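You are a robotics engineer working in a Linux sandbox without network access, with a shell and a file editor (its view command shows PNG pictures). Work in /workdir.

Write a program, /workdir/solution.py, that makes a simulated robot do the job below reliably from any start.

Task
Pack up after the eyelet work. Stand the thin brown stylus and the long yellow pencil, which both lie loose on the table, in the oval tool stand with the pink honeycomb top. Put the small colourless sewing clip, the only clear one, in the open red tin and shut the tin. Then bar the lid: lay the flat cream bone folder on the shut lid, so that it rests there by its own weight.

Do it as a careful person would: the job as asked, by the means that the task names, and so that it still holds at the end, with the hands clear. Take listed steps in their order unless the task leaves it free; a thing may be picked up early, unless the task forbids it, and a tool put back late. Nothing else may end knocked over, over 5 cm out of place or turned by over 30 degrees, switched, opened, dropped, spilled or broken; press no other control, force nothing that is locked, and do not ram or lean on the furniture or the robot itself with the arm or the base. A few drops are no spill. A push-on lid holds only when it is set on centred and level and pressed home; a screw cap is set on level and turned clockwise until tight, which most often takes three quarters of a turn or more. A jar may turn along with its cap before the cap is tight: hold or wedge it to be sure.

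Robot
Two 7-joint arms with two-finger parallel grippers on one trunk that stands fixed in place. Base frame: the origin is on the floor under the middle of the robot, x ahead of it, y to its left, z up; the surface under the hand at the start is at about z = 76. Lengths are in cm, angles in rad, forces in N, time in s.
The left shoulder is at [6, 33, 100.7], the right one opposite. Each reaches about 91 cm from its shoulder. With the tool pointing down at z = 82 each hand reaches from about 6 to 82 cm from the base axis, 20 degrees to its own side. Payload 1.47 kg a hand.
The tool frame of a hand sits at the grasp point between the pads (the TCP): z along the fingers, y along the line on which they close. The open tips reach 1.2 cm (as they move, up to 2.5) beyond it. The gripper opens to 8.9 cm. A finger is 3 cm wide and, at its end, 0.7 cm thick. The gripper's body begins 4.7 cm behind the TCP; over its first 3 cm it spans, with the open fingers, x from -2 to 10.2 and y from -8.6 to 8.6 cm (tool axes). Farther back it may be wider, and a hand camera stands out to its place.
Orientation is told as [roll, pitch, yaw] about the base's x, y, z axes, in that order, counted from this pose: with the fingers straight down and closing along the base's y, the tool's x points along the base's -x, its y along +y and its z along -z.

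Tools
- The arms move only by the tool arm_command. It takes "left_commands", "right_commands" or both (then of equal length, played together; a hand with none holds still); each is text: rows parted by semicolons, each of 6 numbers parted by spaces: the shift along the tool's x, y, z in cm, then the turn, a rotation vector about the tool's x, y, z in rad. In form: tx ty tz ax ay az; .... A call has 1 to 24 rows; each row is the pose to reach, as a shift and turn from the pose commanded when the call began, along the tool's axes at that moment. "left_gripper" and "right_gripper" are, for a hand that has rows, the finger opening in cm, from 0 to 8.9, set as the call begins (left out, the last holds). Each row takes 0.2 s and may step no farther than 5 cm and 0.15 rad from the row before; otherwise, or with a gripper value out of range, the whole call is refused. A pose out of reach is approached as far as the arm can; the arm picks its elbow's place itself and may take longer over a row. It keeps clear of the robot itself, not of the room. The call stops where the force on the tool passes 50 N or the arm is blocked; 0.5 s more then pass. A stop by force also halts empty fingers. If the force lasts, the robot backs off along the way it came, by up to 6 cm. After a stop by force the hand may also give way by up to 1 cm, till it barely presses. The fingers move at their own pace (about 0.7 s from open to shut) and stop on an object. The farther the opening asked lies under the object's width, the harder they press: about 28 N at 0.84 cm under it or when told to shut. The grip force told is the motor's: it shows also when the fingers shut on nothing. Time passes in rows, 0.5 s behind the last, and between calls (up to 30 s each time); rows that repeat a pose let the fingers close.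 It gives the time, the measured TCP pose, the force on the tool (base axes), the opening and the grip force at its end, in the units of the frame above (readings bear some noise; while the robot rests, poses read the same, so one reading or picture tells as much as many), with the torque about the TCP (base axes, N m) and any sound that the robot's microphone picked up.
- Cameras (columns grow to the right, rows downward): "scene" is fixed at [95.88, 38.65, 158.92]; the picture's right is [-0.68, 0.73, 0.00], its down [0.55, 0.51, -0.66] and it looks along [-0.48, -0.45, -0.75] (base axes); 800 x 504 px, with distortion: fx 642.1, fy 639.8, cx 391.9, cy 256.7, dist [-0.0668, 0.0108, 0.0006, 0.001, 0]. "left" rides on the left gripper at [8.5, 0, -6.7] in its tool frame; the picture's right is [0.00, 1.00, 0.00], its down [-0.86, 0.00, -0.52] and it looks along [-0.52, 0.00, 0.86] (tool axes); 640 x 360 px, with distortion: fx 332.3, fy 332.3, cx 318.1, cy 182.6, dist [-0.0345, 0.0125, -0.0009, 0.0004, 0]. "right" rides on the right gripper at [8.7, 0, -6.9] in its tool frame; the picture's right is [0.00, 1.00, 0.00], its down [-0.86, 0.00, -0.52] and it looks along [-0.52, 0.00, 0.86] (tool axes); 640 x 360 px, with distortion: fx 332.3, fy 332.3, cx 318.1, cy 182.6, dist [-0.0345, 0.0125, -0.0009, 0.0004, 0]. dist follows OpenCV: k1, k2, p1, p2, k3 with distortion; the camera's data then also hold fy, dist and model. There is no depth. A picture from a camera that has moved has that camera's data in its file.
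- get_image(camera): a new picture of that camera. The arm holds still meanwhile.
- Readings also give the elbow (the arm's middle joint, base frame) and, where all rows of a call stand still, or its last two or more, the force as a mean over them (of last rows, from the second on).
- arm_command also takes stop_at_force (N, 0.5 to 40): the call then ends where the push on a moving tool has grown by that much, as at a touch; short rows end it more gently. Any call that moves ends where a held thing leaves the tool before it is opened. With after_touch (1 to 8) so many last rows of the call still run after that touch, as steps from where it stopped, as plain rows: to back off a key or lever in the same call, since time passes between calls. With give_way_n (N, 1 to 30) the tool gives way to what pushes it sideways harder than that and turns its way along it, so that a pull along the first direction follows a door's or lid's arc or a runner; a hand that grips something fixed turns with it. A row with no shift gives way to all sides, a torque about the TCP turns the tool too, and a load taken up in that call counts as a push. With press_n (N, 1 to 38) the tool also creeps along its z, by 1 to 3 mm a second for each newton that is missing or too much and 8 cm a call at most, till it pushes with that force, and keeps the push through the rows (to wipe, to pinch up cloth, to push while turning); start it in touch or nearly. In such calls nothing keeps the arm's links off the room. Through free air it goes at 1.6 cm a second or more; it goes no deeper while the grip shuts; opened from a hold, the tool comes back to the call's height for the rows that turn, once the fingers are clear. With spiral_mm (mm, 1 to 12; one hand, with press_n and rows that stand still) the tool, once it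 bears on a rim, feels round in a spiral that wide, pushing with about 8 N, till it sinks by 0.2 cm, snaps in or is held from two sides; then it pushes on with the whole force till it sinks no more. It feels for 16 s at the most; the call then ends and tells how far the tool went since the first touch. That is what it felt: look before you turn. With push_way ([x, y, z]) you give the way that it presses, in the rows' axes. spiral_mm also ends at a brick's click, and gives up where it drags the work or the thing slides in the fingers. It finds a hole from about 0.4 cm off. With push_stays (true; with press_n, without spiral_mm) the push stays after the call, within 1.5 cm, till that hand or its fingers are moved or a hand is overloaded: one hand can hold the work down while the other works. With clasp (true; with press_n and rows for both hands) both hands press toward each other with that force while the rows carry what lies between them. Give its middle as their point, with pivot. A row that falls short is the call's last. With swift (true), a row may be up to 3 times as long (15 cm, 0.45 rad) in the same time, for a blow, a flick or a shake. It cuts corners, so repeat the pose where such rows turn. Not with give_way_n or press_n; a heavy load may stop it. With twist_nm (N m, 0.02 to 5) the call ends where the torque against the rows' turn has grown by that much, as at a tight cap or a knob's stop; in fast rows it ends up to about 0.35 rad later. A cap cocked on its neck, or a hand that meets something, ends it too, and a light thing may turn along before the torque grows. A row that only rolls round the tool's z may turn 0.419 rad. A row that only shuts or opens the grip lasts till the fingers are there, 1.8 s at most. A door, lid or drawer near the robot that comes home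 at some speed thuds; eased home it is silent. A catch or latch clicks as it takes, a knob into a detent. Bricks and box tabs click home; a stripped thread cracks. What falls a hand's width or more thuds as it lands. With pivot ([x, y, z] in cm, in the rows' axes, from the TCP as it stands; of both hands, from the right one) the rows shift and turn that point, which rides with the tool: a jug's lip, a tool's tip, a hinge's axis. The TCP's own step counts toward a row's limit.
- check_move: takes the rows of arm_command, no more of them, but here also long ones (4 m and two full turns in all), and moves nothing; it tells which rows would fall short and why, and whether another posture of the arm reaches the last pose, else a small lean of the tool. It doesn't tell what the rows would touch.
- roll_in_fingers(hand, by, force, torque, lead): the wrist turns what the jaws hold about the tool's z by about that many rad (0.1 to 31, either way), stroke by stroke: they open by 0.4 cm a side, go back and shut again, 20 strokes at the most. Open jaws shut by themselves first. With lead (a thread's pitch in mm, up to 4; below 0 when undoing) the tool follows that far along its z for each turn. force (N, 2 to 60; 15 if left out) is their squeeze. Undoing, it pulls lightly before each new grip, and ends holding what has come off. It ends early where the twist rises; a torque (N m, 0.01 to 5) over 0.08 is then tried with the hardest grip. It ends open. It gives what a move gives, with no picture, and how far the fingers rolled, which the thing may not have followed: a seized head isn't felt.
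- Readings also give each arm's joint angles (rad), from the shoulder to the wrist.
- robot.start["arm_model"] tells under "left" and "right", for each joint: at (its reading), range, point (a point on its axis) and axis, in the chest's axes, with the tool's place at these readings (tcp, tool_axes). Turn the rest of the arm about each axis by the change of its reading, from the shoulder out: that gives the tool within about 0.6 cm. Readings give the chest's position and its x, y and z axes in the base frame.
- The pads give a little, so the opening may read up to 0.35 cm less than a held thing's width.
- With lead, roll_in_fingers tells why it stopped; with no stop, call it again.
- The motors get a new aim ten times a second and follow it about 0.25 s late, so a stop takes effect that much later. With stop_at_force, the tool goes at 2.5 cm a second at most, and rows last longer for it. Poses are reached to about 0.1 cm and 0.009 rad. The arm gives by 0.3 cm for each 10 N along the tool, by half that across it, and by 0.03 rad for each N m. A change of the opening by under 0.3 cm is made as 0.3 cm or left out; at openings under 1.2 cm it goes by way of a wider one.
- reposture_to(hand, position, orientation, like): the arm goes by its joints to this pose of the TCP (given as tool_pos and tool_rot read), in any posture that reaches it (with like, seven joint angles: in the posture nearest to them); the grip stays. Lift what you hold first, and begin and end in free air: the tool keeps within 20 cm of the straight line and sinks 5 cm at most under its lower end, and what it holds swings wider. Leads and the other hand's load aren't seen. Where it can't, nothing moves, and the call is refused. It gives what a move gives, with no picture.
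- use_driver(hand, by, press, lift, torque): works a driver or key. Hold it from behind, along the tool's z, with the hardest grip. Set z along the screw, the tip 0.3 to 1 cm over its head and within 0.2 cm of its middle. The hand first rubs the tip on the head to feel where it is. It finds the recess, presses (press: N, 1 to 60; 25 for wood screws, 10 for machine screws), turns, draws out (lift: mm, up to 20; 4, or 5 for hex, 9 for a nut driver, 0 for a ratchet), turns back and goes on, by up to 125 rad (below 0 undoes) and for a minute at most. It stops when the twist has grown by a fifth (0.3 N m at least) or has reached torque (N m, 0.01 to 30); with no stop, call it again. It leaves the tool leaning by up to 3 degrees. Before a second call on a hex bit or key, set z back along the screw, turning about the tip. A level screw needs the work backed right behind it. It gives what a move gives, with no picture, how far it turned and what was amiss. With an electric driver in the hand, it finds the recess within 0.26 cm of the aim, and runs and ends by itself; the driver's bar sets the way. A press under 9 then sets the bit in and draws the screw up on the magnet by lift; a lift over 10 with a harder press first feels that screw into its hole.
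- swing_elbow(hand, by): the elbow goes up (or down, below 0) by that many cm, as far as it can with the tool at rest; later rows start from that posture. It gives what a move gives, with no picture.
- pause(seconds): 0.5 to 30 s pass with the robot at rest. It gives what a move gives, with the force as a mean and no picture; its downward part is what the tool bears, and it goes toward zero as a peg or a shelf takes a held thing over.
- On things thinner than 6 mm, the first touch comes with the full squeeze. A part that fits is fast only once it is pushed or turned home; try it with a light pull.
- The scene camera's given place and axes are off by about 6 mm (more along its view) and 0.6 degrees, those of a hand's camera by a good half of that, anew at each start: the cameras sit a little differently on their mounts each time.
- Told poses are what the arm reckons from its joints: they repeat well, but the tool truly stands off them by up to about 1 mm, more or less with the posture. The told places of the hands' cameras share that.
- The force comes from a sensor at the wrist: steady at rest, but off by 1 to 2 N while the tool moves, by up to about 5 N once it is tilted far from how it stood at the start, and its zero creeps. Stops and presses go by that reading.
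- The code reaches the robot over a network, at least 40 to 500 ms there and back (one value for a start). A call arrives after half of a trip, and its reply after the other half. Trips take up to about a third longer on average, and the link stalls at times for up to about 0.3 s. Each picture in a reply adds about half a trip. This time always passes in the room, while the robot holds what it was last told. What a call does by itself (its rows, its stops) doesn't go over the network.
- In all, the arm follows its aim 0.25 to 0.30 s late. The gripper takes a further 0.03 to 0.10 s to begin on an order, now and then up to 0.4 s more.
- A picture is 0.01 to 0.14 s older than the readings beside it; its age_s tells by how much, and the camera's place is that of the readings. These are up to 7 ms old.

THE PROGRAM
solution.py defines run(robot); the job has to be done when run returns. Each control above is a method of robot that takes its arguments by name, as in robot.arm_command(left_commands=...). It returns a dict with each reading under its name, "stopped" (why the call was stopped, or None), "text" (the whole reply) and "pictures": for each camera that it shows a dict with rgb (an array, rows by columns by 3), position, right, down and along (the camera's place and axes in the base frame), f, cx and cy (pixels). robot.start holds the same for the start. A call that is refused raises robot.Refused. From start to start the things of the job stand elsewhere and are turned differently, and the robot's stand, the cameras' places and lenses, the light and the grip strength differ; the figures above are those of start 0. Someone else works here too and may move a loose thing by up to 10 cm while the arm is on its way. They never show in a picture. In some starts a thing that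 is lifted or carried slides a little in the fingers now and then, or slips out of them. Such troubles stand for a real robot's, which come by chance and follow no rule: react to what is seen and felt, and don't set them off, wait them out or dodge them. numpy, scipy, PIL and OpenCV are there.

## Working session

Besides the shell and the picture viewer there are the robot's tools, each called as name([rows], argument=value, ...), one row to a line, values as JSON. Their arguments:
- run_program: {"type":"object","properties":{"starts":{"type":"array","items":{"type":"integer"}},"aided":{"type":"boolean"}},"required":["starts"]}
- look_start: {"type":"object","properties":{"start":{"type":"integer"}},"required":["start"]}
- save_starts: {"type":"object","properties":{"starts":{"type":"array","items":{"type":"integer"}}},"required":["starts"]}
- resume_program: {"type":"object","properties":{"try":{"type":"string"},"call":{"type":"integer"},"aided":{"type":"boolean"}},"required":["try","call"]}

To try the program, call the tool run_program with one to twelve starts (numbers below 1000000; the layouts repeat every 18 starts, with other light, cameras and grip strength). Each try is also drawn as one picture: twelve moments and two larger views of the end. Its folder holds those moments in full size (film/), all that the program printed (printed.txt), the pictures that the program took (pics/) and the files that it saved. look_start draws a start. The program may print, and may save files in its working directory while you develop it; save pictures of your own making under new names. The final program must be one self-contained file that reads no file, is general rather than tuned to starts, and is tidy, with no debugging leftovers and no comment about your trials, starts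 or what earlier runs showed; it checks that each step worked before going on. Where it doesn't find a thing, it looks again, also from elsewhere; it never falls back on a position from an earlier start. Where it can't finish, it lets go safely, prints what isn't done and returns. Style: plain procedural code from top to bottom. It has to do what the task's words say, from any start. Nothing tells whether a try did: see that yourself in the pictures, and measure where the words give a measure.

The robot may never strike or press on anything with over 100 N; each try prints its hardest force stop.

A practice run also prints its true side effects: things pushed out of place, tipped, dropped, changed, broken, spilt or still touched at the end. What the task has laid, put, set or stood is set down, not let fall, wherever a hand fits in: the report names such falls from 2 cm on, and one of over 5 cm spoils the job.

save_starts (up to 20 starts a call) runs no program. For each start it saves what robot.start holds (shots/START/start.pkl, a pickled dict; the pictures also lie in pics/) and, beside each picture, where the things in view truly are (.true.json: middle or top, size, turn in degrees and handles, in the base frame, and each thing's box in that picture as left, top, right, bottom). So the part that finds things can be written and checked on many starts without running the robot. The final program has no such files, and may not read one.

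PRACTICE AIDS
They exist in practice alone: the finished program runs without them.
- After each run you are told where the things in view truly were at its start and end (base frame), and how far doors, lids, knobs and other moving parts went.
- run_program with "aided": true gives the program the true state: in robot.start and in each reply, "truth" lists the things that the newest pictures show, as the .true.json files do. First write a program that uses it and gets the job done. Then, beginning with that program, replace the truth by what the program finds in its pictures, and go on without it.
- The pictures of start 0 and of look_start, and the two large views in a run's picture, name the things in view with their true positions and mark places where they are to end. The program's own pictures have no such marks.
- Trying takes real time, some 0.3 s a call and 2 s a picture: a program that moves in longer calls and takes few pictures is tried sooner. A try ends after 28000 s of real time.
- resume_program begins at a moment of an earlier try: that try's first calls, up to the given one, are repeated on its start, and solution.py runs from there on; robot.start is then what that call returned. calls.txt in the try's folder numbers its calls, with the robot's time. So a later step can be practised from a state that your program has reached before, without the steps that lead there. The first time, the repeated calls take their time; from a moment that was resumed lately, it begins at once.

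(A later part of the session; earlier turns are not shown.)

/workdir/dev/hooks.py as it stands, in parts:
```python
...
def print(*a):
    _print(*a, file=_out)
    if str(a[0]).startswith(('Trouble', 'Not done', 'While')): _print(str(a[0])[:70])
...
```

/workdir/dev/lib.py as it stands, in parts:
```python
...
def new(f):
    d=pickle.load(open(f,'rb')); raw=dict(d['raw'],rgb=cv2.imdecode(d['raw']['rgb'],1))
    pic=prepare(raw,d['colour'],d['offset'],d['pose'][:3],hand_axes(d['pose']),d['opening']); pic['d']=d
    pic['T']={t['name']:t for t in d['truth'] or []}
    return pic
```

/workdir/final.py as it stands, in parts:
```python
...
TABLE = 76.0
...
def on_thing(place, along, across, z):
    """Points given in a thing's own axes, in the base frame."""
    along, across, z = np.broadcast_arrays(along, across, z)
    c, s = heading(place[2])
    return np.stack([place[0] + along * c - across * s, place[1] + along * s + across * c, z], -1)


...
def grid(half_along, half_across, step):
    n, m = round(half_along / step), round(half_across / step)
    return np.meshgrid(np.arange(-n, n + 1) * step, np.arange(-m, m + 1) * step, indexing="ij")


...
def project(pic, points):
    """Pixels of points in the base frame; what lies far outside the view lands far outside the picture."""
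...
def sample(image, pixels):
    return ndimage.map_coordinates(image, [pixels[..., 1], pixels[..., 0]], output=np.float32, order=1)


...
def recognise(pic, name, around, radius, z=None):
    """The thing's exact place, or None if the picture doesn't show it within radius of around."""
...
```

View /workdir/start0/pics/000_scene.png

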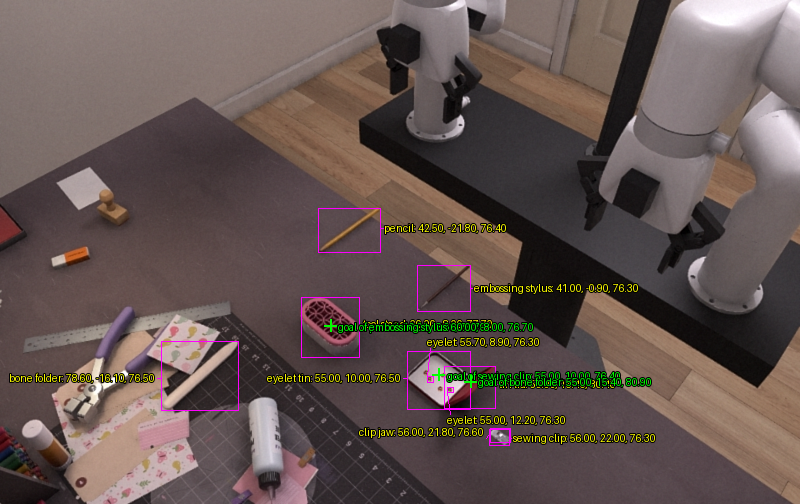

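```bash
cd /workdir; sed -n 278,330p runs/015_start4/log.txt | cut -c1-250; echo ------; sed -n 238,275p runs/015_start18/log.txt | cut -c1-250
```

```text
  PIC p28_lay_folder-find-look offset [ 0.55  0.1  -0.64] real 598
     match ('folder', array([73.42, -6.27,  3.25]), 0.82)
     recognise ('folder', array([73.42, -6.27,  3.25]), ([73.6, -6.1, 76.5], -174.0, 0))
     plan ('right', (np.float64(5.2), 3.141592653589793, 0.15), array([49.93, 20.01,  3.92]))
   385.3 lay_folder/pinch/travel/move r 1 [67.66 -8.37 93.98  0.38  0.65  0.26] w 8.88 F [-1.4, -0.4, 0.7]   
   387.9 lay_folder/pinch/travel/move r 8 [69.37 -6.77 94.04  0.11  0.16  0.02] w 3.12 F [-0.4, -0.5, 0.4]   
   393.2 lay_folder/pinch/travel/move r 4 [69.28 -6.65 82.88  0.1   0.15  0.02] w 3.12 F [-0.3, -0.4, 0.3]   
   395.4 lay_folder/pinch/lower/move r 1 [69.37 -6.72 79.92  0.11  0.14  0.02] w 3.12 F [-0.1, -0.3, 0.2]   
   397.6 lay_folder/pinch/lower/move r 7 [69.39 -6.69 78.87  0.11  0.15  0.01] w 3.12 F [-0.5, -0.5, 0.5] stopped in row  
     lower -0.05
   399.0 lay_folder/pinch/set_opening r 1 [69.39 -6.68 78.92  0.11  0.15  0.01] w 1.85 F [0.0, -0.4, 0.6]   
  MOVED bone folder [73.6, -6.2, 76.5] -174.0 -> [73.6, -4.9, 76.8] -164.0 34
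   401.0 lay_folder/pinch/set_opening r 1 [69.61 -6.6  79.52  0.11  0.16  0.02] w 0.75 F [-0.4, -0.3, 8.7]   
   403.4 lay_folder/pinch/set_opening r 1 [69.6  -6.58 79.63  0.11  0.16  0.02] w 3.08 F [-0.4, -0.4, 0.2]   
Trouble: the fingers didn't get the folder
   405.9 folder_on_lid/look/travel/move r 7 [69.46 -6.62 97.91  0.11  0.15  0.01] w 3.08 F [-0.5, -0.6, 0.5]   
   409.2 folder_on_lid/look/travel/move r 12 [46.7  15.94 98.65  0.87  0.41  0.5 ] w 8.88 F [-1.0, -0.3, 0.5]   
   413.1 folder_on_lid/look/travel/move r 3 [46.48 15.93 91.29  0.88  0.41  0.5 ] w 8.88 F [-0.5, -0.1, 0.6]   
  PIC p29_folder_on_lid-look offset [ 0.55  0.1  -0.64] real 722
     match ('shut tin', array([49.91, 19.85,  1.57]), 0.91)
     recognise ('shut tin', array([49.91, 19.85,  1.57]), ([50.0, 19.9, 76.5], -90.0, 0))
     match ('folder', array([48.15, 16.18,  4.71]), 0.02)
     recognise ('folder', None, ([73.7, -5.2, 76.5], -165.0, 0))
   416.3 lay_folder/find/look/travel/move r 3 [46.44 15.96 98.31  0.88  0.41  0.5 ] w 8.88 F [-0.8, 0.0, 0.6]   
   419.4 lay_folder/find/look/travel/move r 10 [67.62 -8.68 98.3   0.38  0.65  0.26] w 8.88 F [-1.5, -0.3, 1.0]   
   423.1 lay_folder/find/look/travel/move r 3 [67.52 -8.6  91.88  0.37  0.65  0.25] w 8.88 F [-1.3, -0.2, 1.0]   
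  PIC p30_lay_folder-find-look offset [ 0.55  0.1  -0.64] real 762
     match ('folder', array([73.6 , -5.34,  0.25]), 0.81)
     recognise ('folder', array([73.6 , -5.34,  0.25]), ([73.7, -5.2, 76.5], -165.0, 1))
     plan ('right', (np.float64(2.8), 0, 0.45), array([49.91, 19.85,  7.07]))
   426.1 lay_folder/pinch/travel/move r 1 [67.48 -8.48 94.05  0.37  0.65  0.25] w 8.88 F [-1.2, 0.1, 0.9]   
   428.2 lay_folder/pinch/travel/move r 4 [76.61 -4.61 93.98  0.25  0.44  0.11] w 3.15 F [-1.0, -0.2, 0.7]   
   433.5 lay_folder/pinch/travel/move r 4 [76.55 -4.49 83.1   0.25  0.44  0.11] w 3.15 F [-0.9, 0.0, 0.5]   
   435.7 lay_folder/pinch/lower/move r 1 [76.54 -4.58 80.13  0.25  0.44  0.11] w 3.15 F [-0.9, -0.1, 0.7]   
   438.0 lay_folder/pinch/lower/move r 7 [76.53 -4.54 79.07  0.25  0.43  0.12] w 3.15 F [-0.8, -0.1, 1.1] stopped in row  
     lower -0.05
   439.4 lay_folder/pinch/set_opening r 1 [76.53 -4.55 79.11  0.25  0.43  0.12] w 1.85 F [-0.7, -0.6, 1.7]   
   440.7 lay_folder/pinch/set_opening r 1 [76.53 -4.55 79.11  0.25  0.43  0.12] w 1.85 F [-1.1, -0.6, 3.3]   
   442.5 lay_folder/pinch/move r 4 [76.63 -4.57 80.53  0.25  0.43  0.12] w 1.85 F [-0.7, -0.1, 0.4]   ([73.8, -5.3, 78.0], -166.0, 1)
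   444.5 lay_folder/follow/travel/move r 5 [76.55 -4.49 86.99  0.25  0.43  0.12] w 1.85 F [-0.9, -0.2, 0.0]   ([73.7, -5.2, 84.4], -166.0, 1)
   449.2 lay_folder/follow/travel/move r 18 [45.22 15.05 86.97  0.79  0.32  0.32] w 1.85 F [-0.8, -0.2, 0.4]   ([43.1, 13.0, 84.4], -135.0, 1)
   450.6 lay_folder/follow/travel/move r 1 [45.31 15.17 86.08  0.78  0.32  0.32] w 1.85 F [-1.2, -0.5, 0.3]   ([43.2, 13.1, 83.5], -136.0, 1)
  PIC p31_lay_folder-follow offset [ 0.55  0.1  -0.64] real 832
     match ('shut tin', array([49.9 , 19.84,  1.57]), 0.78)
     recognise ('shut tin', array([49.9 , 19.84,  1.57]), ([50.0, 19.9, 76.5], -90.0, 0))
   453.8 lay_folder/travel/move r 6 [52.07 22.03 82.04  0.79  0.32  0.31] w 1.85 F [-0.4, 0.2, 0.0]   ([50.0, 19.9, 79.5], -135.0, 1)
   455.2 lay_folder/lower/move r 1 [51.99 21.9  81.04  0.78  0.32  0.32] w 1.85 F [-0.9, -0.2, 0.0]   ([49.9, 19.8, 78.5], -136.0, 1)
   457.5 lay_folder/lower/move r 7 [52.05 22.04 80.13  0.78  0.32  0.32] w 1.85 F [-0.4, 0.0, 1.2] stopped in row  ([49.9, 20.0, 77.6], -136.0, 0)
     lower 0.06
   458.9 lay_folder/let_go/set_opening r 1 [52.05 22.02 80.12  0.79  0.32  0.32] w 3.08 F [-0.8, 0.0, 0.8]   
   461.2 folder_on_lid/look/travel/move r 6 [52.08 22.05 96.34  0.79  0.32  0.32] w 3.08 F [-0.8, -0.2, 0.5]   
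   463.1 folder_on_lid/look/travel/move r 4 [46.39 15.73 96.2   0.87  0.41  0.49] w 8.88 F [-1.0, 0.2, 0.5]   
   466.0 folder_on_lid/look/travel/move r 2 [46.62 15.77 91.29  0.88  0.41  0.5 ] w 8.88 F [-1.2, 0.2, 0.6]   
------
  PIC p24_lay_folder-find-look offset [-0.2   0.29 -0.06] real 481
     match ('folder', array([ 78.55, -16.31,   3.24]), 0.82)
     recognise ('folder', array([ 78.55, -16.31,   3.24]), ([78.6, -16.1, 76.5], -174.0, 0))
     plan ('right', (np.float64(5.2), 3.141592653589793, 0.15), array([54.87,  9.9 ,  3.93]))
   297.1 lay_folder/pinch/travel/move r 2 [ 72.01 -17.7   95.62   0.23   0.71   0.16] w 8.88 F [-0.2, -4.4, 1.2]   
   299.0 lay_folder/pinch/travel/move r 6 [ 74.43 -16.8   95.7    0.1    0.14   0.01] w 3.16 F [0.3, -1.6, 0.5]   
   304.9 lay_folder/pinch/travel/move r 5 [ 74.53 -16.69  82.81   0.1    0.15   0.02] w 3.16 F [0.2, -1.5, 0.5]   
   306.7 lay_folder/pinch/lower/move r 1 [ 74.48 -16.67  79.95   0.09   0.15   0.01] w 3.16 F [0.3, -1.3, 0.2]   
   308.7 lay_folder/pinch/lower/move r 7 [ 74.49 -16.69  78.89   0.09   0.15   0.01] w 3.16 F [0.0, -1.4, 1.0] stopped in row  
     lower -0.03
   310.1 lay_folder/pinch/set_opening r 1 [ 74.51 -16.77  78.94   0.1    0.15   0.01] w 1.84 F [0.2, -1.0, 1.1]   
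  MOVED bone folder [78.6, -16.3, 76.5] -174.0 -> [78.6, -15.2, 76.8] -166.0 38
   311.2 lay_folder/pinch/set_opening r 1 [ 74.68 -16.72  79.65   0.1    0.15   0.02] w 0.64 F [0.3, -1.6, 7.7]   
  MOVED bone folder [78.6, -15.2, 76.8] -166.0 -> [78.8, -15.8, 76.5] -171.0 0
   313.7 lay_folder/pinch/set_opening r 1 [ 74.71 -16.63  80.07   0.1    0.15   0.02] w 3.2 F [0.3, -1.8, 0.1]   
Trouble: the fingers didn't get the folder
   316.0 folder_on_lid/look/travel/move r 7 [ 74.57 -16.6   97.5    0.1    0.15   0.01] w 3.2 F [0.0, -1.2, 0.5]   
   318.7 folder_on_lid/look/travel/move r 10 [51.47  6.89 98.54  0.72  0.45  0.39] w 8.88 F [-0.7, -3.7, 1.0]   
   322.2 folder_on_lid/look/travel/move r 3 [51.47  7.05 91.53  0.72  0.44  0.4 ] w 8.88 F [-0.5, -3.5, 1.0]   
  PIC p25_folder_on_lid-look offset [-0.2   0.29 -0.06] real 558
     match ('shut tin', array([55.02,  9.77,  1.57]), 0.89)
     recognise ('shut tin', array([55.02,  9.77,  1.57]), ([54.9, 9.9, 76.5], -90.0, 0))
     match ('folder', array([51.59,  8.29,  2.73]), 0.02)
     recognise ('folder', None, ([78.8, -15.8, 76.5], -171.0, 0))
   324.6 lay_folder/find/look/travel/move r 3 [51.44  7.04 98.38  0.72  0.44  0.39] w 8.88 F [-0.4, -3.5, 0.5]   
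   328.1 lay_folder/find/look/travel/move r 10 [ 72.14 -17.64  98.5    0.24   0.7    0.17] w 8.88 F [-0.5, -4.2, 0.8]   
   332.3 lay_folder/find/look/travel/move r 3 [ 72.06 -17.9   91.86   0.23   0.71   0.16] w 8.88 F [-0.8, -4.3, 1.0]   
  PIC p26_lay_folder-find-look offset [-0.2   0.29 -0.06] real 574
     match ('folder', array([ 78.84, -15.98,   0.15]), 0.82)
     recognise ('folder', array([ 78.84, -15.98,   0.15]), ([78.8, -15.8, 76.5], -171.0, 0))
     plan ('right', (np.float64(-4.7), 0, 0.15), array([55.02,  9.77,  7.07]))
   334.9 lay_folder/pinch/travel/move r 1 [ 72.07 -17.88  94.06   0.23   0.7    0.16] w 8.88 F [-0.7, -4.4, 1.3]   
   337.1 lay_folder/pinch/travel/move r 6 [ 75.32 -16.5   94.17   0.14   0.15   0.02] w 3.16 F [0.5, -1.5, 0.4]   
   342.3 lay_folder/pinch/travel/move r 4 [ 75.35 -16.48  82.94   0.14   0.15   0.03] w 3.16 F [0.2, -1.2, 0.6]   
   344.2 lay_folder/pinch/lower/move r 2 [ 75.25 -16.52  79.91   0.15   0.15   0.02] w 3.16 F [0.4, -1.5, 0.1]   
   346.1 lay_folder/pinch/lower/move r 7 [ 75.33 -16.53  78.88   0.15   0.15   0.02] w 3.16 F [-0.1, -1.4, 0.5] stopped in row  
     lower -0.04
   347.5 lay_folder/pinch/set_opening r 1 [ 75.33 -16.51  78.93   0.15   0.15   0.02] w 1.84 F [0.1, -1.7, 0.6]   
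```

```bash
cd /workdir; sed -n 238,275p runs/015_start13/log.txt | cut -c1-250; echo ------; sed -n 240,280p runs/015_start15/log.txt | cut -c1-250;  echo ------; sed -n 256,280p runs/015_start23/log.txt | cut -c1-250
```

```text
     match ('folder', array([ 83.51, -26.09,   0.11]), 0.8)
     recognise ('folder', array([ 83.51, -26.09,   0.11]), ([83.6, -26.1, 76.5], -174.0, 0))
     plan ('right', (np.float64(-5.2), 0, 0.3), array([60.01, -0.11,  6.29]))
   284.8 lay_folder/pinch/travel/move r 2 [ 76.1  -26.71  95.66   0.09   0.77   0.07] w 8.88 F [0.0, 0.1, -0.6]   
   286.8 lay_folder/pinch/travel/move r 6 [ 79.08 -26.66  95.76   0.11   0.3    0.04] w 3.15 F [-0.2, -0.2, 0.0]   
   292.5 lay_folder/pinch/travel/move r 5 [ 79.01 -26.59  83.     0.11   0.29   0.03] w 3.15 F [-0.1, -0.2, 0.1]   
   294.3 lay_folder/pinch/lower/move r 1 [ 79.04 -26.57  80.07   0.12   0.3    0.04] w 3.15 F [0.2, -0.3, 0.2]   
   296.2 lay_folder/pinch/lower/move r 7 [ 79.   -26.62  78.94   0.12   0.3    0.03] w 3.15 F [0.1, 0.0, 0.4] stopped in row  
     lower -0.11
   297.3 lay_folder/pinch/set_opening r 1 [ 79.   -26.59  78.98   0.11   0.3    0.03] w 1.85 F [-0.1, 0.2, 0.9]   
  MOVED bone folder [83.6, -26.1, 76.5] -175.0 -> [83.3, -23.6, 76.5] -152.0 0
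   299.0 lay_folder/pinch/set_opening r 1 [ 79.11 -26.63  79.47   0.11   0.3    0.03] w 0.0 F [0.2, 0.0, 1.4] stopped in row  
Trouble: stopped in row 1 (right hand): the held thing left the tool; the commanded pose is now the measured one
   301.2 folder_on_lid/look/travel/move r 7 [ 79.13 -26.59  98.35   0.11   0.3    0.03] w 0.0 F [-0.1, -0.1, 0.3]   
   303.9 folder_on_lid/look/travel/move r 10 [56.47 -2.25 98.36  0.55  0.48  0.29] w 8.88 F [0.1, -1.0, 0.0]   
   307.3 folder_on_lid/look/travel/move r 3 [56.54 -2.26 91.65  0.55  0.49  0.3 ] w 8.88 F [0.0, -1.0, -0.3]   
  PIC p25_folder_on_lid-look offset [-0.09  0.11 -0.44] real 535
     match ('shut tin', array([59.85, -0.21,  1.57]), 0.9)
     recognise ('shut tin', array([59.85, -0.21,  1.57]), ([60.0, -0.2, 76.5], -90.0, 0))
     match ('folder', array([61.51,  2.91,  4.72]), -0.0)
     recognise ('folder', None, ([83.3, -23.6, 76.5], -152.0, 0))
   309.5 lay_folder/find/look/travel/move r 3 [56.54 -2.24 98.35  0.55  0.49  0.3 ] w 8.88 F [0.2, -0.7, -0.4]   
   312.1 lay_folder/find/look/travel/move r 10 [ 76.23 -26.65  98.36   0.09   0.76   0.07] w 8.88 F [-0.2, 0.2, -0.2]   
   315.5 lay_folder/find/look/travel/move r 3 [ 76.14 -26.76  91.38   0.09   0.77   0.07] w 8.88 F [-0.2, 0.2, -0.2]   
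  PIC p26_lay_folder-find-look offset [-0.09  0.11 -0.44] real 548
     match ('folder', array([ 83.17, -23.54,   0.49]), 0.84)
     recognise ('folder', array([ 83.17, -23.54,   0.49]), ([83.3, -23.6, 76.5], -152.0, 0))
   317.2 lay_folder/find/look/travel/move r 2 [ 76.07 -26.78  95.62   0.09   0.77   0.07] w 8.85 F [-0.1, 0.2, -0.6]   
   318.2 lay_folder/find/look/travel/move r 2 [ 75.87 -24.44  95.76   0.12   0.77   0.1 ] w 8.88 F [0.2, 0.5, -0.3]   
   320.5 lay_folder/find/look/travel/move r 2 [ 75.82 -24.43  91.47   0.12   0.76   0.09] w 8.88 F [0.0, 0.0, -0.2]   
  PIC p27_lay_folder-find-look offset [-0.09  0.11 -0.44] real 555
     match ('folder', array([ 83.19, -23.53,   0.49]), 0.85)
     recognise ('folder', array([ 83.19, -23.53,   0.49]), ([83.3, -23.6, 76.5], -152.0, 0))
     plan ('right', (np.float64(-1.2), 0, 0.45), array([59.85, -0.21,  7.07]))
   322.8 lay_folder/pinch/travel/move r 2 [ 75.81 -24.46  95.7    0.12   0.76   0.09] w 8.88 F [0.0, -0.2, -0.3]   
   325.2 lay_folder/pinch/travel/move r 8 [ 82.41 -23.92  95.49   0.49   0.39   0.22] w 3.12 F [0.1, -0.6, -0.3]   
   330.8 lay_folder/pinch/travel/move r 5 [ 82.35 -24.01  83.18   0.49   0.4    0.22] w 3.12 F [0.2, -0.4, 0.5]   
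   332.6 lay_folder/pinch/lower/move r 2 [ 82.33 -23.98  80.13   0.5    0.39   0.21] w 3.12 F [0.4, -0.6, 0.2]   
------
   324.6 lay_folder/find/look/travel/move r 10 [ 72.29 -26.45  98.17   0.1    0.7    0.07] w 8.87 F [0.1, 0.1, -0.2]   
   328.1 lay_folder/find/look/travel/move r 3 [ 72.24 -26.73  91.9    0.1    0.69   0.06] w 8.87 F [0.1, -0.3, -0.2]   
  PIC p24_lay_folder-find-look offset [ 0.41  0.21 -0.36] real 527
     match ('folder', array([ 78.4 , -26.09,   3.24]), 0.81)
     recognise ('folder', array([ 78.4 , -26.09,   3.24]), ([78.6, -26.1, 76.5], -174.0, 0))
     plan ('right', (np.float64(5.2), 3.141592653589793, 0.15), array([54.95, -0.05,  3.14]))
   331.7 lay_folder/pinch/travel/move r 1 [ 72.25 -26.81  93.67   0.1    0.69   0.07] w 8.87 F [0.2, -0.1, -0.4]   
   333.8 lay_folder/pinch/travel/move r 6 [ 74.32 -26.45  93.71   0.1    0.15   0.02] w 3.16 F [-0.1, -0.1, 0.2]   
   338.9 lay_folder/pinch/travel/move r 4 [ 74.35 -26.53  82.93   0.1    0.15   0.01] w 3.16 F [0.1, -0.1, 0.6]   
   340.9 lay_folder/pinch/lower/move r 2 [ 74.37 -26.47  79.87   0.1    0.15   0.01] w 3.16 F [-0.1, -0.2, 0.3]   
   343.1 lay_folder/pinch/lower/move r 7 [ 74.34 -26.52  78.79   0.1    0.15   0.01] w 3.16 F [-0.5, -0.1, 1.1] stopped in row  
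     lower -0.13
   344.3 lay_folder/pinch/set_opening r 1 [ 74.36 -26.48  78.87   0.1    0.15   0.01] w 1.83 F [-0.3, 0.3, 1.7]   
   346.1 lay_folder/pinch/set_opening r 1 [ 74.41 -26.54  79.28   0.1    0.15   0.02] w 0.0 F [-0.4, -0.4, 1.8] stopped in row  
Trouble: stopped in row 1 (right hand): the held thing left the tool; the commanded pose is now the measured one
   347.4 folder_on_lid/look/travel/move r 7 [ 74.42 -26.5   84.17   0.1    0.15   0.02] w 0.0 F [0.2, -0.2, 0.1] stopped in row  
Trouble: stopped in row 2 (right hand): the held thing left the tool; the commanded pose is now the measured one
   349.0 lay_folder/find/look/travel/move r 4 [ 74.39 -26.41  93.63   0.1    0.15   0.02] w 0.0 F [-0.1, 0.2, -0.1]   
   351.0 lay_folder/find/look/travel/move r 6 [ 72.18 -26.76  93.71   0.09   0.69   0.07] w 8.87 F [-0.2, -0.3, -0.2]   
   352.5 lay_folder/find/look/travel/move r 1 [ 72.12 -26.7   91.95   0.09   0.69   0.06] w 8.87 F [0.3, -0.1, 0.2]   
  PIC p25_lay_folder-find-look offset [ 0.41  0.21 -0.36] real 577
     match ('folder', array([ 78.71, -25.89,   0.11]), 0.81)
     recognise ('folder', array([ 78.71, -25.89,   0.11]), ([78.7, -26.0, 76.5], -174.0, 0))
     plan ('right', (np.float64(-4.7), 0, 0.15), array([54.95, -0.05,  6.28]))
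   355.0 lay_folder/pinch/travel/move r 1 [ 72.06 -26.75  93.55   0.1    0.7    0.07] w 8.87 F [0.3, -0.6, -0.6]   
   357.0 lay_folder/pinch/travel/move r 6 [ 75.17 -26.27  93.71   0.1    0.14   0.01] w 3.13 F [0.1, -0.1, -0.1]   
   362.1 lay_folder/pinch/travel/move r 4 [ 75.21 -26.28  82.83   0.11   0.15   0.02] w 3.13 F [0.1, 0.1, -0.1]   
   364.1 lay_folder/pinch/lower/move r 1 [ 75.12 -26.25  79.97   0.11   0.15   0.01] w 3.13 F [0.3, -0.1, 0.2]   
   366.4 lay_folder/pinch/lower/move r 8 [ 75.15 -26.3   78.78   0.11   0.14   0.02] w 3.13 F [-0.1, 0.0, 0.4] stopped in row  
     lower -0.14
   367.6 lay_folder/pinch/set_opening r 1 [ 75.15 -26.31  78.82   0.11   0.15   0.02] w 1.83 F [-0.1, -0.5, 1.1]   
   369.4 lay_folder/pinch/set_opening r 1 [ 75.16 -26.3   78.82   0.11   0.15   0.02] w 1.83 F [0.3, -0.4, 2.5]   
   371.1 lay_folder/pinch/move r 4 [ 75.15 -26.3   80.33   0.11   0.15   0.02] w 1.83 F [-0.1, -0.2, -0.1]   ([78.7, -25.9, 78.0], -174.0, 0)
   372.9 lay_folder/follow/travel/move r 4 [ 75.13 -26.24  85.33   0.11   0.14   0.02] w 1.83 F [0.3, -0.2, -0.3]   ([78.7, -25.8, 83.0], -174.0, 0)
   377.0 lay_folder/follow/travel/move r 16 [51.49  0.07 87.54 -0.01  0.15 -0.01] w 1.83 F [-0.1, -0.2, -0.1]   ([55.1, 0.0, 85.2], 179.0, 1)
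  PIC p26_lay_folder-follow offset [ 0.41  0.21 -0.36] real 639
     match ('shut tin', array([54.95, -0.01,  1.56]), 0.66)
     recognise ('shut tin', array([54.95, -0.01,  1.56]), ([55.0, -0.1, 76.5], -90.0, 0))
   379.5 lay_folder/travel/move r 4 [51.35  0.01 81.89 -0.01  0.15  0.  ] w 1.83 F [-0.1, 0.0, -0.1]   ([55.0, 0.0, 79.6], 179.0, 1)
   380.7 lay_folder/lower/move r 1 [51.34  0.04 80.85 -0.01  0.15  0.  ] w 1.83 F [-0.2, 0.1, 0.0]   ([54.9, 0.0, 78.5], 179.0, 0)
   382.8 lay_folder/lower/move r 7 [51.38  0.04 79.93 -0.01  0.15  0.  ] w 1.83 F [-0.3, 0.1, 1.3] stopped in row  ([55.0, 0.0, 77.6], 179.0, 0)
------
  PIC p26_lay_folder-find-look offset [ 0.1  -0.12 -0.19] real 510
     match ('folder', array([78.43, -6.27,  3.25]), 0.81)
     recognise ('folder', array([78.43, -6.27,  3.25]), ([78.6, -6.1, 76.5], -174.0, 0))
     plan ('right', (np.float64(5.2), 3.141592653589793, 0.3), array([54.96, 19.94,  3.93]))
   309.5 lay_folder/pinch/travel/move r 2 [71.61 -8.64 95.1   0.35  0.72  0.26] w 8.88 F [0.2, 0.1, 0.2]   
   311.6 lay_folder/pinch/travel/move r 7 [73.99 -6.75 95.28  0.11  0.3   0.03] w 3.16 F [0.1, -0.2, 0.2]   
   317.1 lay_folder/pinch/travel/move r 5 [73.92 -6.74 83.05  0.11  0.3   0.03] w 3.16 F [0.0, -0.3, 0.5]   
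   318.9 lay_folder/pinch/lower/move r 1 [73.9  -6.72 79.98  0.11  0.3   0.03] w 3.16 F [-0.2, 0.1, 0.3]   
   320.8 lay_folder/pinch/lower/move r 7 [74.02 -6.73 79.    0.11  0.3   0.03] w 3.16 F [0.0, 0.0, 0.6] stopped in row  
     lower -0.05
   322.6 lay_folder/pinch/set_opening r 1 [74.01 -6.74 79.05  0.11  0.3   0.03] w 1.84 F [-0.1, 0.0, 0.8] stopped in row  
Trouble: stopped in row 1 (right hand): the held thing left the tool; the commanded pose is now the measured one
   324.7 folder_on_lid/look/travel/move r 7 [73.98 -6.7  98.04  0.11  0.3   0.03] w 1.76 F [0.1, 0.4, -0.4]   
   327.8 folder_on_lid/look/travel/move r 12 [50.85 15.54 98.23  0.83  0.47  0.51] w 8.88 F [0.3, -0.2, 0.0]   
   331.4 folder_on_lid/look/travel/move r 3 [50.93 15.5  90.97  0.83  0.46  0.51] w 8.88 F [0.3, 0.2, 0.3]   
  PIC p27_folder_on_lid-look offset [ 0.1  -0.12 -0.19] real 555
     match ('shut tin', array([55.02, 19.78,  1.58]), 0.91)
     recognise ('shut tin', array([55.02, 19.78,  1.58]), ([55.1, 19.9, 76.5], -90.0, 0))
     match ('folder', array([53.2 , 21.4 ,  1.59]), 0.03)
     recognise ('folder', None, ([78.4, -6.2, 76.5], -173.0, 0))
   333.6 lay_folder/find/look/travel/move r 3 [50.85 15.55 97.76  0.82  0.47  0.5 ] w 8.88 F [0.1, 0.0, 0.3]   
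   337.0 lay_folder/find/look/travel/move r 10 [71.71 -8.71 97.86  0.35  0.72  0.27] w 8.88 F [0.5, -0.1, 0.6]   
   340.9 lay_folder/find/look/travel/move r 3 [71.62 -8.98 91.6   0.35  0.71  0.26] w 8.88 F [0.2, -0.1, 0.5]   
  PIC p28_lay_folder-find-look offset [ 0.1  -0.12 -0.19] real 568
     match ('folder', array([78.15, -6.31,  3.26]), 0.8)
```

```bash
cd /workdir; cat dev/show.py; cat dev/lib.py; cat dev/t18.py; python dev/show.py /tmp/a.png 1 2 - runs/015_start18/p24_lay_folder-find-look.pkl
```

```text
# show.py out cols scale crop(x0,y0,x1,y1|-) files...
import sys,pickle,cv2,numpy as np
out,cols,scale,crop=sys.argv[1],int(sys.argv[2]),float(sys.argv[3]),sys.argv[4]
ims=[]
for f in sys.argv[5:]:
    im=cv2.imdecode(pickle.load(open(f,'rb'))['raw']['rgb'],1)[:,:,::-1]
    if crop!='-':
        x0,y0,x1,y1=map(int,crop.split(',')); im=im[y0:y1,x0:x1]
    im=cv2.resize(np.ascontiguousarray(im),None,fx=scale,fy=scale,interpolation=cv2.INTER_CUBIC if scale>1 else cv2.INTER_AREA)
    p=f.split('/'); cv2.putText(im,p[-2]+' '+p[-1][:22],(3,12),0,0.4,(0,255,255),1); ims.append(im)
while len(ims)%cols: ims.append(ims[0]*0)
cv2.imwrite(out,np.vstack([np.hstack(ims[i:i+cols]) for i in range(0,len(ims),cols)]))
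import sys; sys.path.insert(0,'dev')
from geo import load, rect
import json,pickle,time,glob
exec(''.join(open('src/'+f).read() for f in('a_head.py','b_vision.py','c_motion.py','d_steps.py')))
np.set_printoptions(precision=2,suppress=True,linewidth=170)
R0=np.diag([-1.,1,-1])
def shot(p,h,last=None):
    l=last or p['last']; return p,np.array(l[h+'_tool_pos']),Rotation.from_euler('xyz',l[h+'_tool_rot']).as_matrix()@R0,l[h+'_width']
def old(n,h,run='005_start0'):
    st=pickle.load(open('shots/0/start.pkl','rb'))
    p,tcp,ax,w=shot(load(f'runs/{run}/{n}.pkl'),h); job.now=p['last']
    return prepare(p,np.median(log_colours(st['pictures'][h]['rgb']).reshape(-1,3),0),{'right':np.array([0.5,-0.118,-0.59]),'left':np.array([0.716,-0.088,-0.92])}[h],tcp,ax,w)
def new(f):
    d=pickle.load(open(f,'rb')); raw=dict(d['raw'],rgb=cv2.imdecode(d['raw']['rgb'],1))
    pic=prepare(raw,d['colour'],d['offset'],d['pose'][:3],hand_axes(d['pose']),d['opening']); pic['d']=d
    pic['T']={t['name']:t for t in d['truth'] or []}
    return pic
exec(open('dev/lib.py').read())
job.attempt=0
for f in sorted(glob.glob('runs/010*/p*lay_folder-find-look.pkl')):
    pic=new(f); T=pic['T'].get('bone folder')
    if not T: continue
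    p=recognise(pic,'folder',np.array(T['centre']),11)
    if p is None: print(f,None); continue
    print(f[9:24],p,[(float(a),round(float(c),1)) for a,c in folder_grips(pic,p)])
```

View /tmp/a.png

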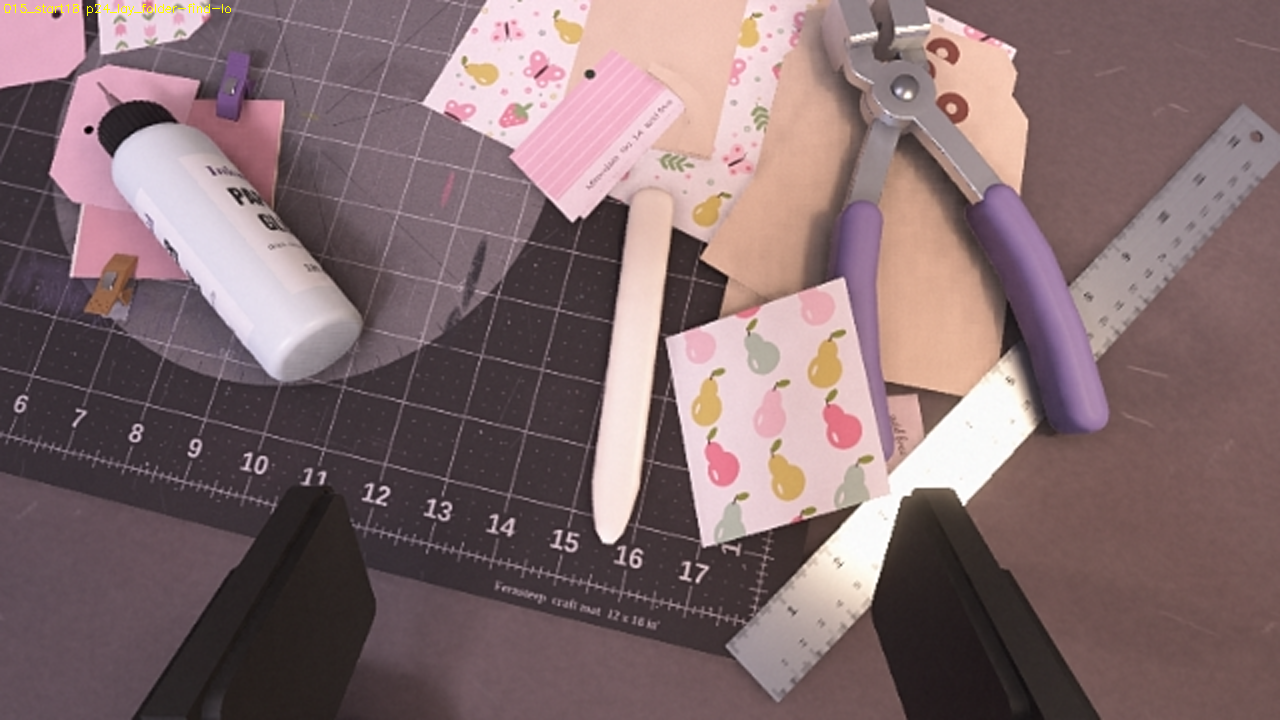

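```bash
cd /workdir; cat > dev/t20.py <<'E'
exec(open('dev/lib.py').read())
ims=[]
for f in sys.argv[1:]:
    pic=new(f); T=pic['T'].get('bone folder')
    p=recognise(pic,'folder',np.array(T['centre']),11)
    print(p,T)
    a,b=grid(9,5,0.02)
    px=project(pic,on_thing(p,a,b,TABLE+0.45))
    im=np.stack([sample(pic['rgb'][...,c].astype(np.float32),px) for c in (2,1,0)],-1).transpose(1,0,2).astype(np.uint8).copy()
    for k in range(-8,9):
        cv2.line(im,(450+k*50,0),(450+k*50,500),(0,255,0) if k else (0,0,255),1); cv2.putText(im,str(k),(452+k*50,12),0,0.4,(0,255,255),1)
    for k in range(-4,5):
        cv2.line(im,(0,250+k*50),(900,250+k*50),(0,255,0) if k else (0,0,255),1); cv2.putText(im,str(k),(2,248+k*50),0,0.4,(0,255,255),1)
    ims.append(im)
cv2.imwrite('/tmp/a.png',np.vstack(ims))
E
python dev/t20.py runs/015_start18/p24_lay_folder-find-look.pkl runs/015_start4/p28_lay_folder-find-look.pkl; for s in 4 7 8 10 11 13 15 16 17 18 23; do echo "== $s"; grep -A1 "recognise ('folder', array" runs/015_start$s/log.txt | grep -B1 plan | cut -c1-170 | grep -v "^--"; done
```

```text
[ 78.56 -16.31   3.24] {'name': 'bone folder', 'centre': [78.6, -16.1, 76.5], 'size': [14.5, 1.8, 0.6], 'yaw': -174.0, 'tilt': 0, 'foot_top_z': [76.2, 76.8]}
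[73.38 -6.27  3.25] {'name': 'bone folder', 'centre': [73.6, -6.1, 76.5], 'size': [14.5, 1.8, 0.6], 'yaw': -174.0, 'tilt': 0, 'foot_top_z': [76.2, 76.8]}
== 4
     recognise ('folder', array([73.42, -6.27,  3.25]), ([73.6, -6.1, 76.5], -174.0, 0))
     plan ('right', (np.float64(5.2), 3.141592653589793, 0.15), array([49.93, 20.01,  3.92]))
     recognise ('folder', array([73.6 , -5.34,  0.25]), ([73.7, -5.2, 76.5], -165.0, 1))
     plan ('right', (np.float64(2.8), 0, 0.45), array([49.91, 19.85,  7.07]))
== 7
     recognise ('folder', array([ 73.67, -20.91,   3.25]), ([73.6, -21.1, 76.5], -174.0, 0))
     plan ('right', (np.float64(4.5), 3.141592653589793, 0), array([50.1 ,  4.95,  3.93]))
== 8
     recognise ('folder', array([ 68.51, -16.26,   3.25]), ([68.6, -16.1, 76.5], -174.0, 0))
     plan ('right', (np.float64(4.5), 3.141592653589793, 0), array([44.98,  9.97,  3.92]))
== 10
     recognise ('folder', array([ 83.61, -11.2 ,   0.1 ]), ([83.6, -11.1, 76.5], -174.0, 0))
     plan ('right', (np.float64(-5.2), 0, 0.45), array([59.95, 14.99,  7.07]))
== 11
     recognise ('folder', array([ 73.56, -16.12,   3.24]), ([73.6, -16.1, 76.5], -174.0, 0))
     plan ('right', (np.float64(4.5), 3.141592653589793, 0), array([49.96, 10.04,  3.93]))
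     recognise ('folder', array([48.14, 16.55,  3.6 ]), ([48.2, 16.5, 76.3], -154.0, 0))
     plan ('left', (np.float64(-0.5), 3.141592653589793, 0), array([50.11,  9.97,  3.14]))
== 13
     recognise ('folder', array([ 83.51, -26.09,   0.11]), ([83.6, -26.1, 76.5], -174.0, 0))
     plan ('right', (np.float64(-5.2), 0, 0.3), array([60.01, -0.11,  6.29]))
     recognise ('folder', array([ 83.19, -23.53,   0.49]), ([83.3, -23.6, 76.5], -152.0, 0))
     plan ('right', (np.float64(-1.2), 0, 0.45), array([59.85, -0.21,  7.07]))
== 15
     recognise ('folder', array([ 78.4 , -26.09,   3.24]), ([78.6, -26.1, 76.5], -174.0, 0))
     plan ('right', (np.float64(5.2), 3.141592653589793, 0.15), array([54.95, -0.05,  3.14]))
     recognise ('folder', array([ 78.71, -25.89,   0.11]), ([78.7, -26.0, 76.5], -174.0, 0))
     plan ('right', (np.float64(-4.7), 0, 0.15), array([54.95, -0.05,  6.28]))
== 16
     recognise ('folder', array([ 73.36, -16.18,   3.24]), ([73.6, -16.1, 76.5], -174.0, 0))
     plan ('right', (np.float64(4.5), 3.141592653589793, 0), array([49.96,  9.93,  3.93]))
== 17
     recognise ('folder', array([ 68.37, -26.22,   3.24]), ([68.6, -26.1, 76.5], -174.0, 0))
     plan ('right', (np.float64(4.5), 3.141592653589793, 0), array([43.66,  1.22,  3.59]))
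== 18
     recognise ('folder', array([ 78.55, -16.31,   3.24]), ([78.6, -16.1, 76.5], -174.0, 0))
     plan ('right', (np.float64(5.2), 3.141592653589793, 0.15), array([54.87,  9.9 ,  3.93]))
     recognise ('folder', array([ 78.84, -15.98,   0.15]), ([78.8, -15.8, 76.5], -171.0, 0))
     plan ('right', (np.float64(-4.7), 0, 0.15), array([55.02,  9.77,  7.07]))
== 23
     recognise ('folder', array([78.43, -6.27,  3.25]), ([78.6, -6.1, 76.5], -174.0, 0))
     plan ('right', (np.float64(5.2), 3.141592653589793, 0.3), array([54.96, 19.94,  3.93]))
     recognise ('folder', array([78.15, -6.31,  3.26]), ([78.4, -6.2, 76.5], -173.0, 0))
     plan ('right', (np.float64(4.7), 3.141592653589793, 0.3), array([55.02, 19.78,  3.93]))
```

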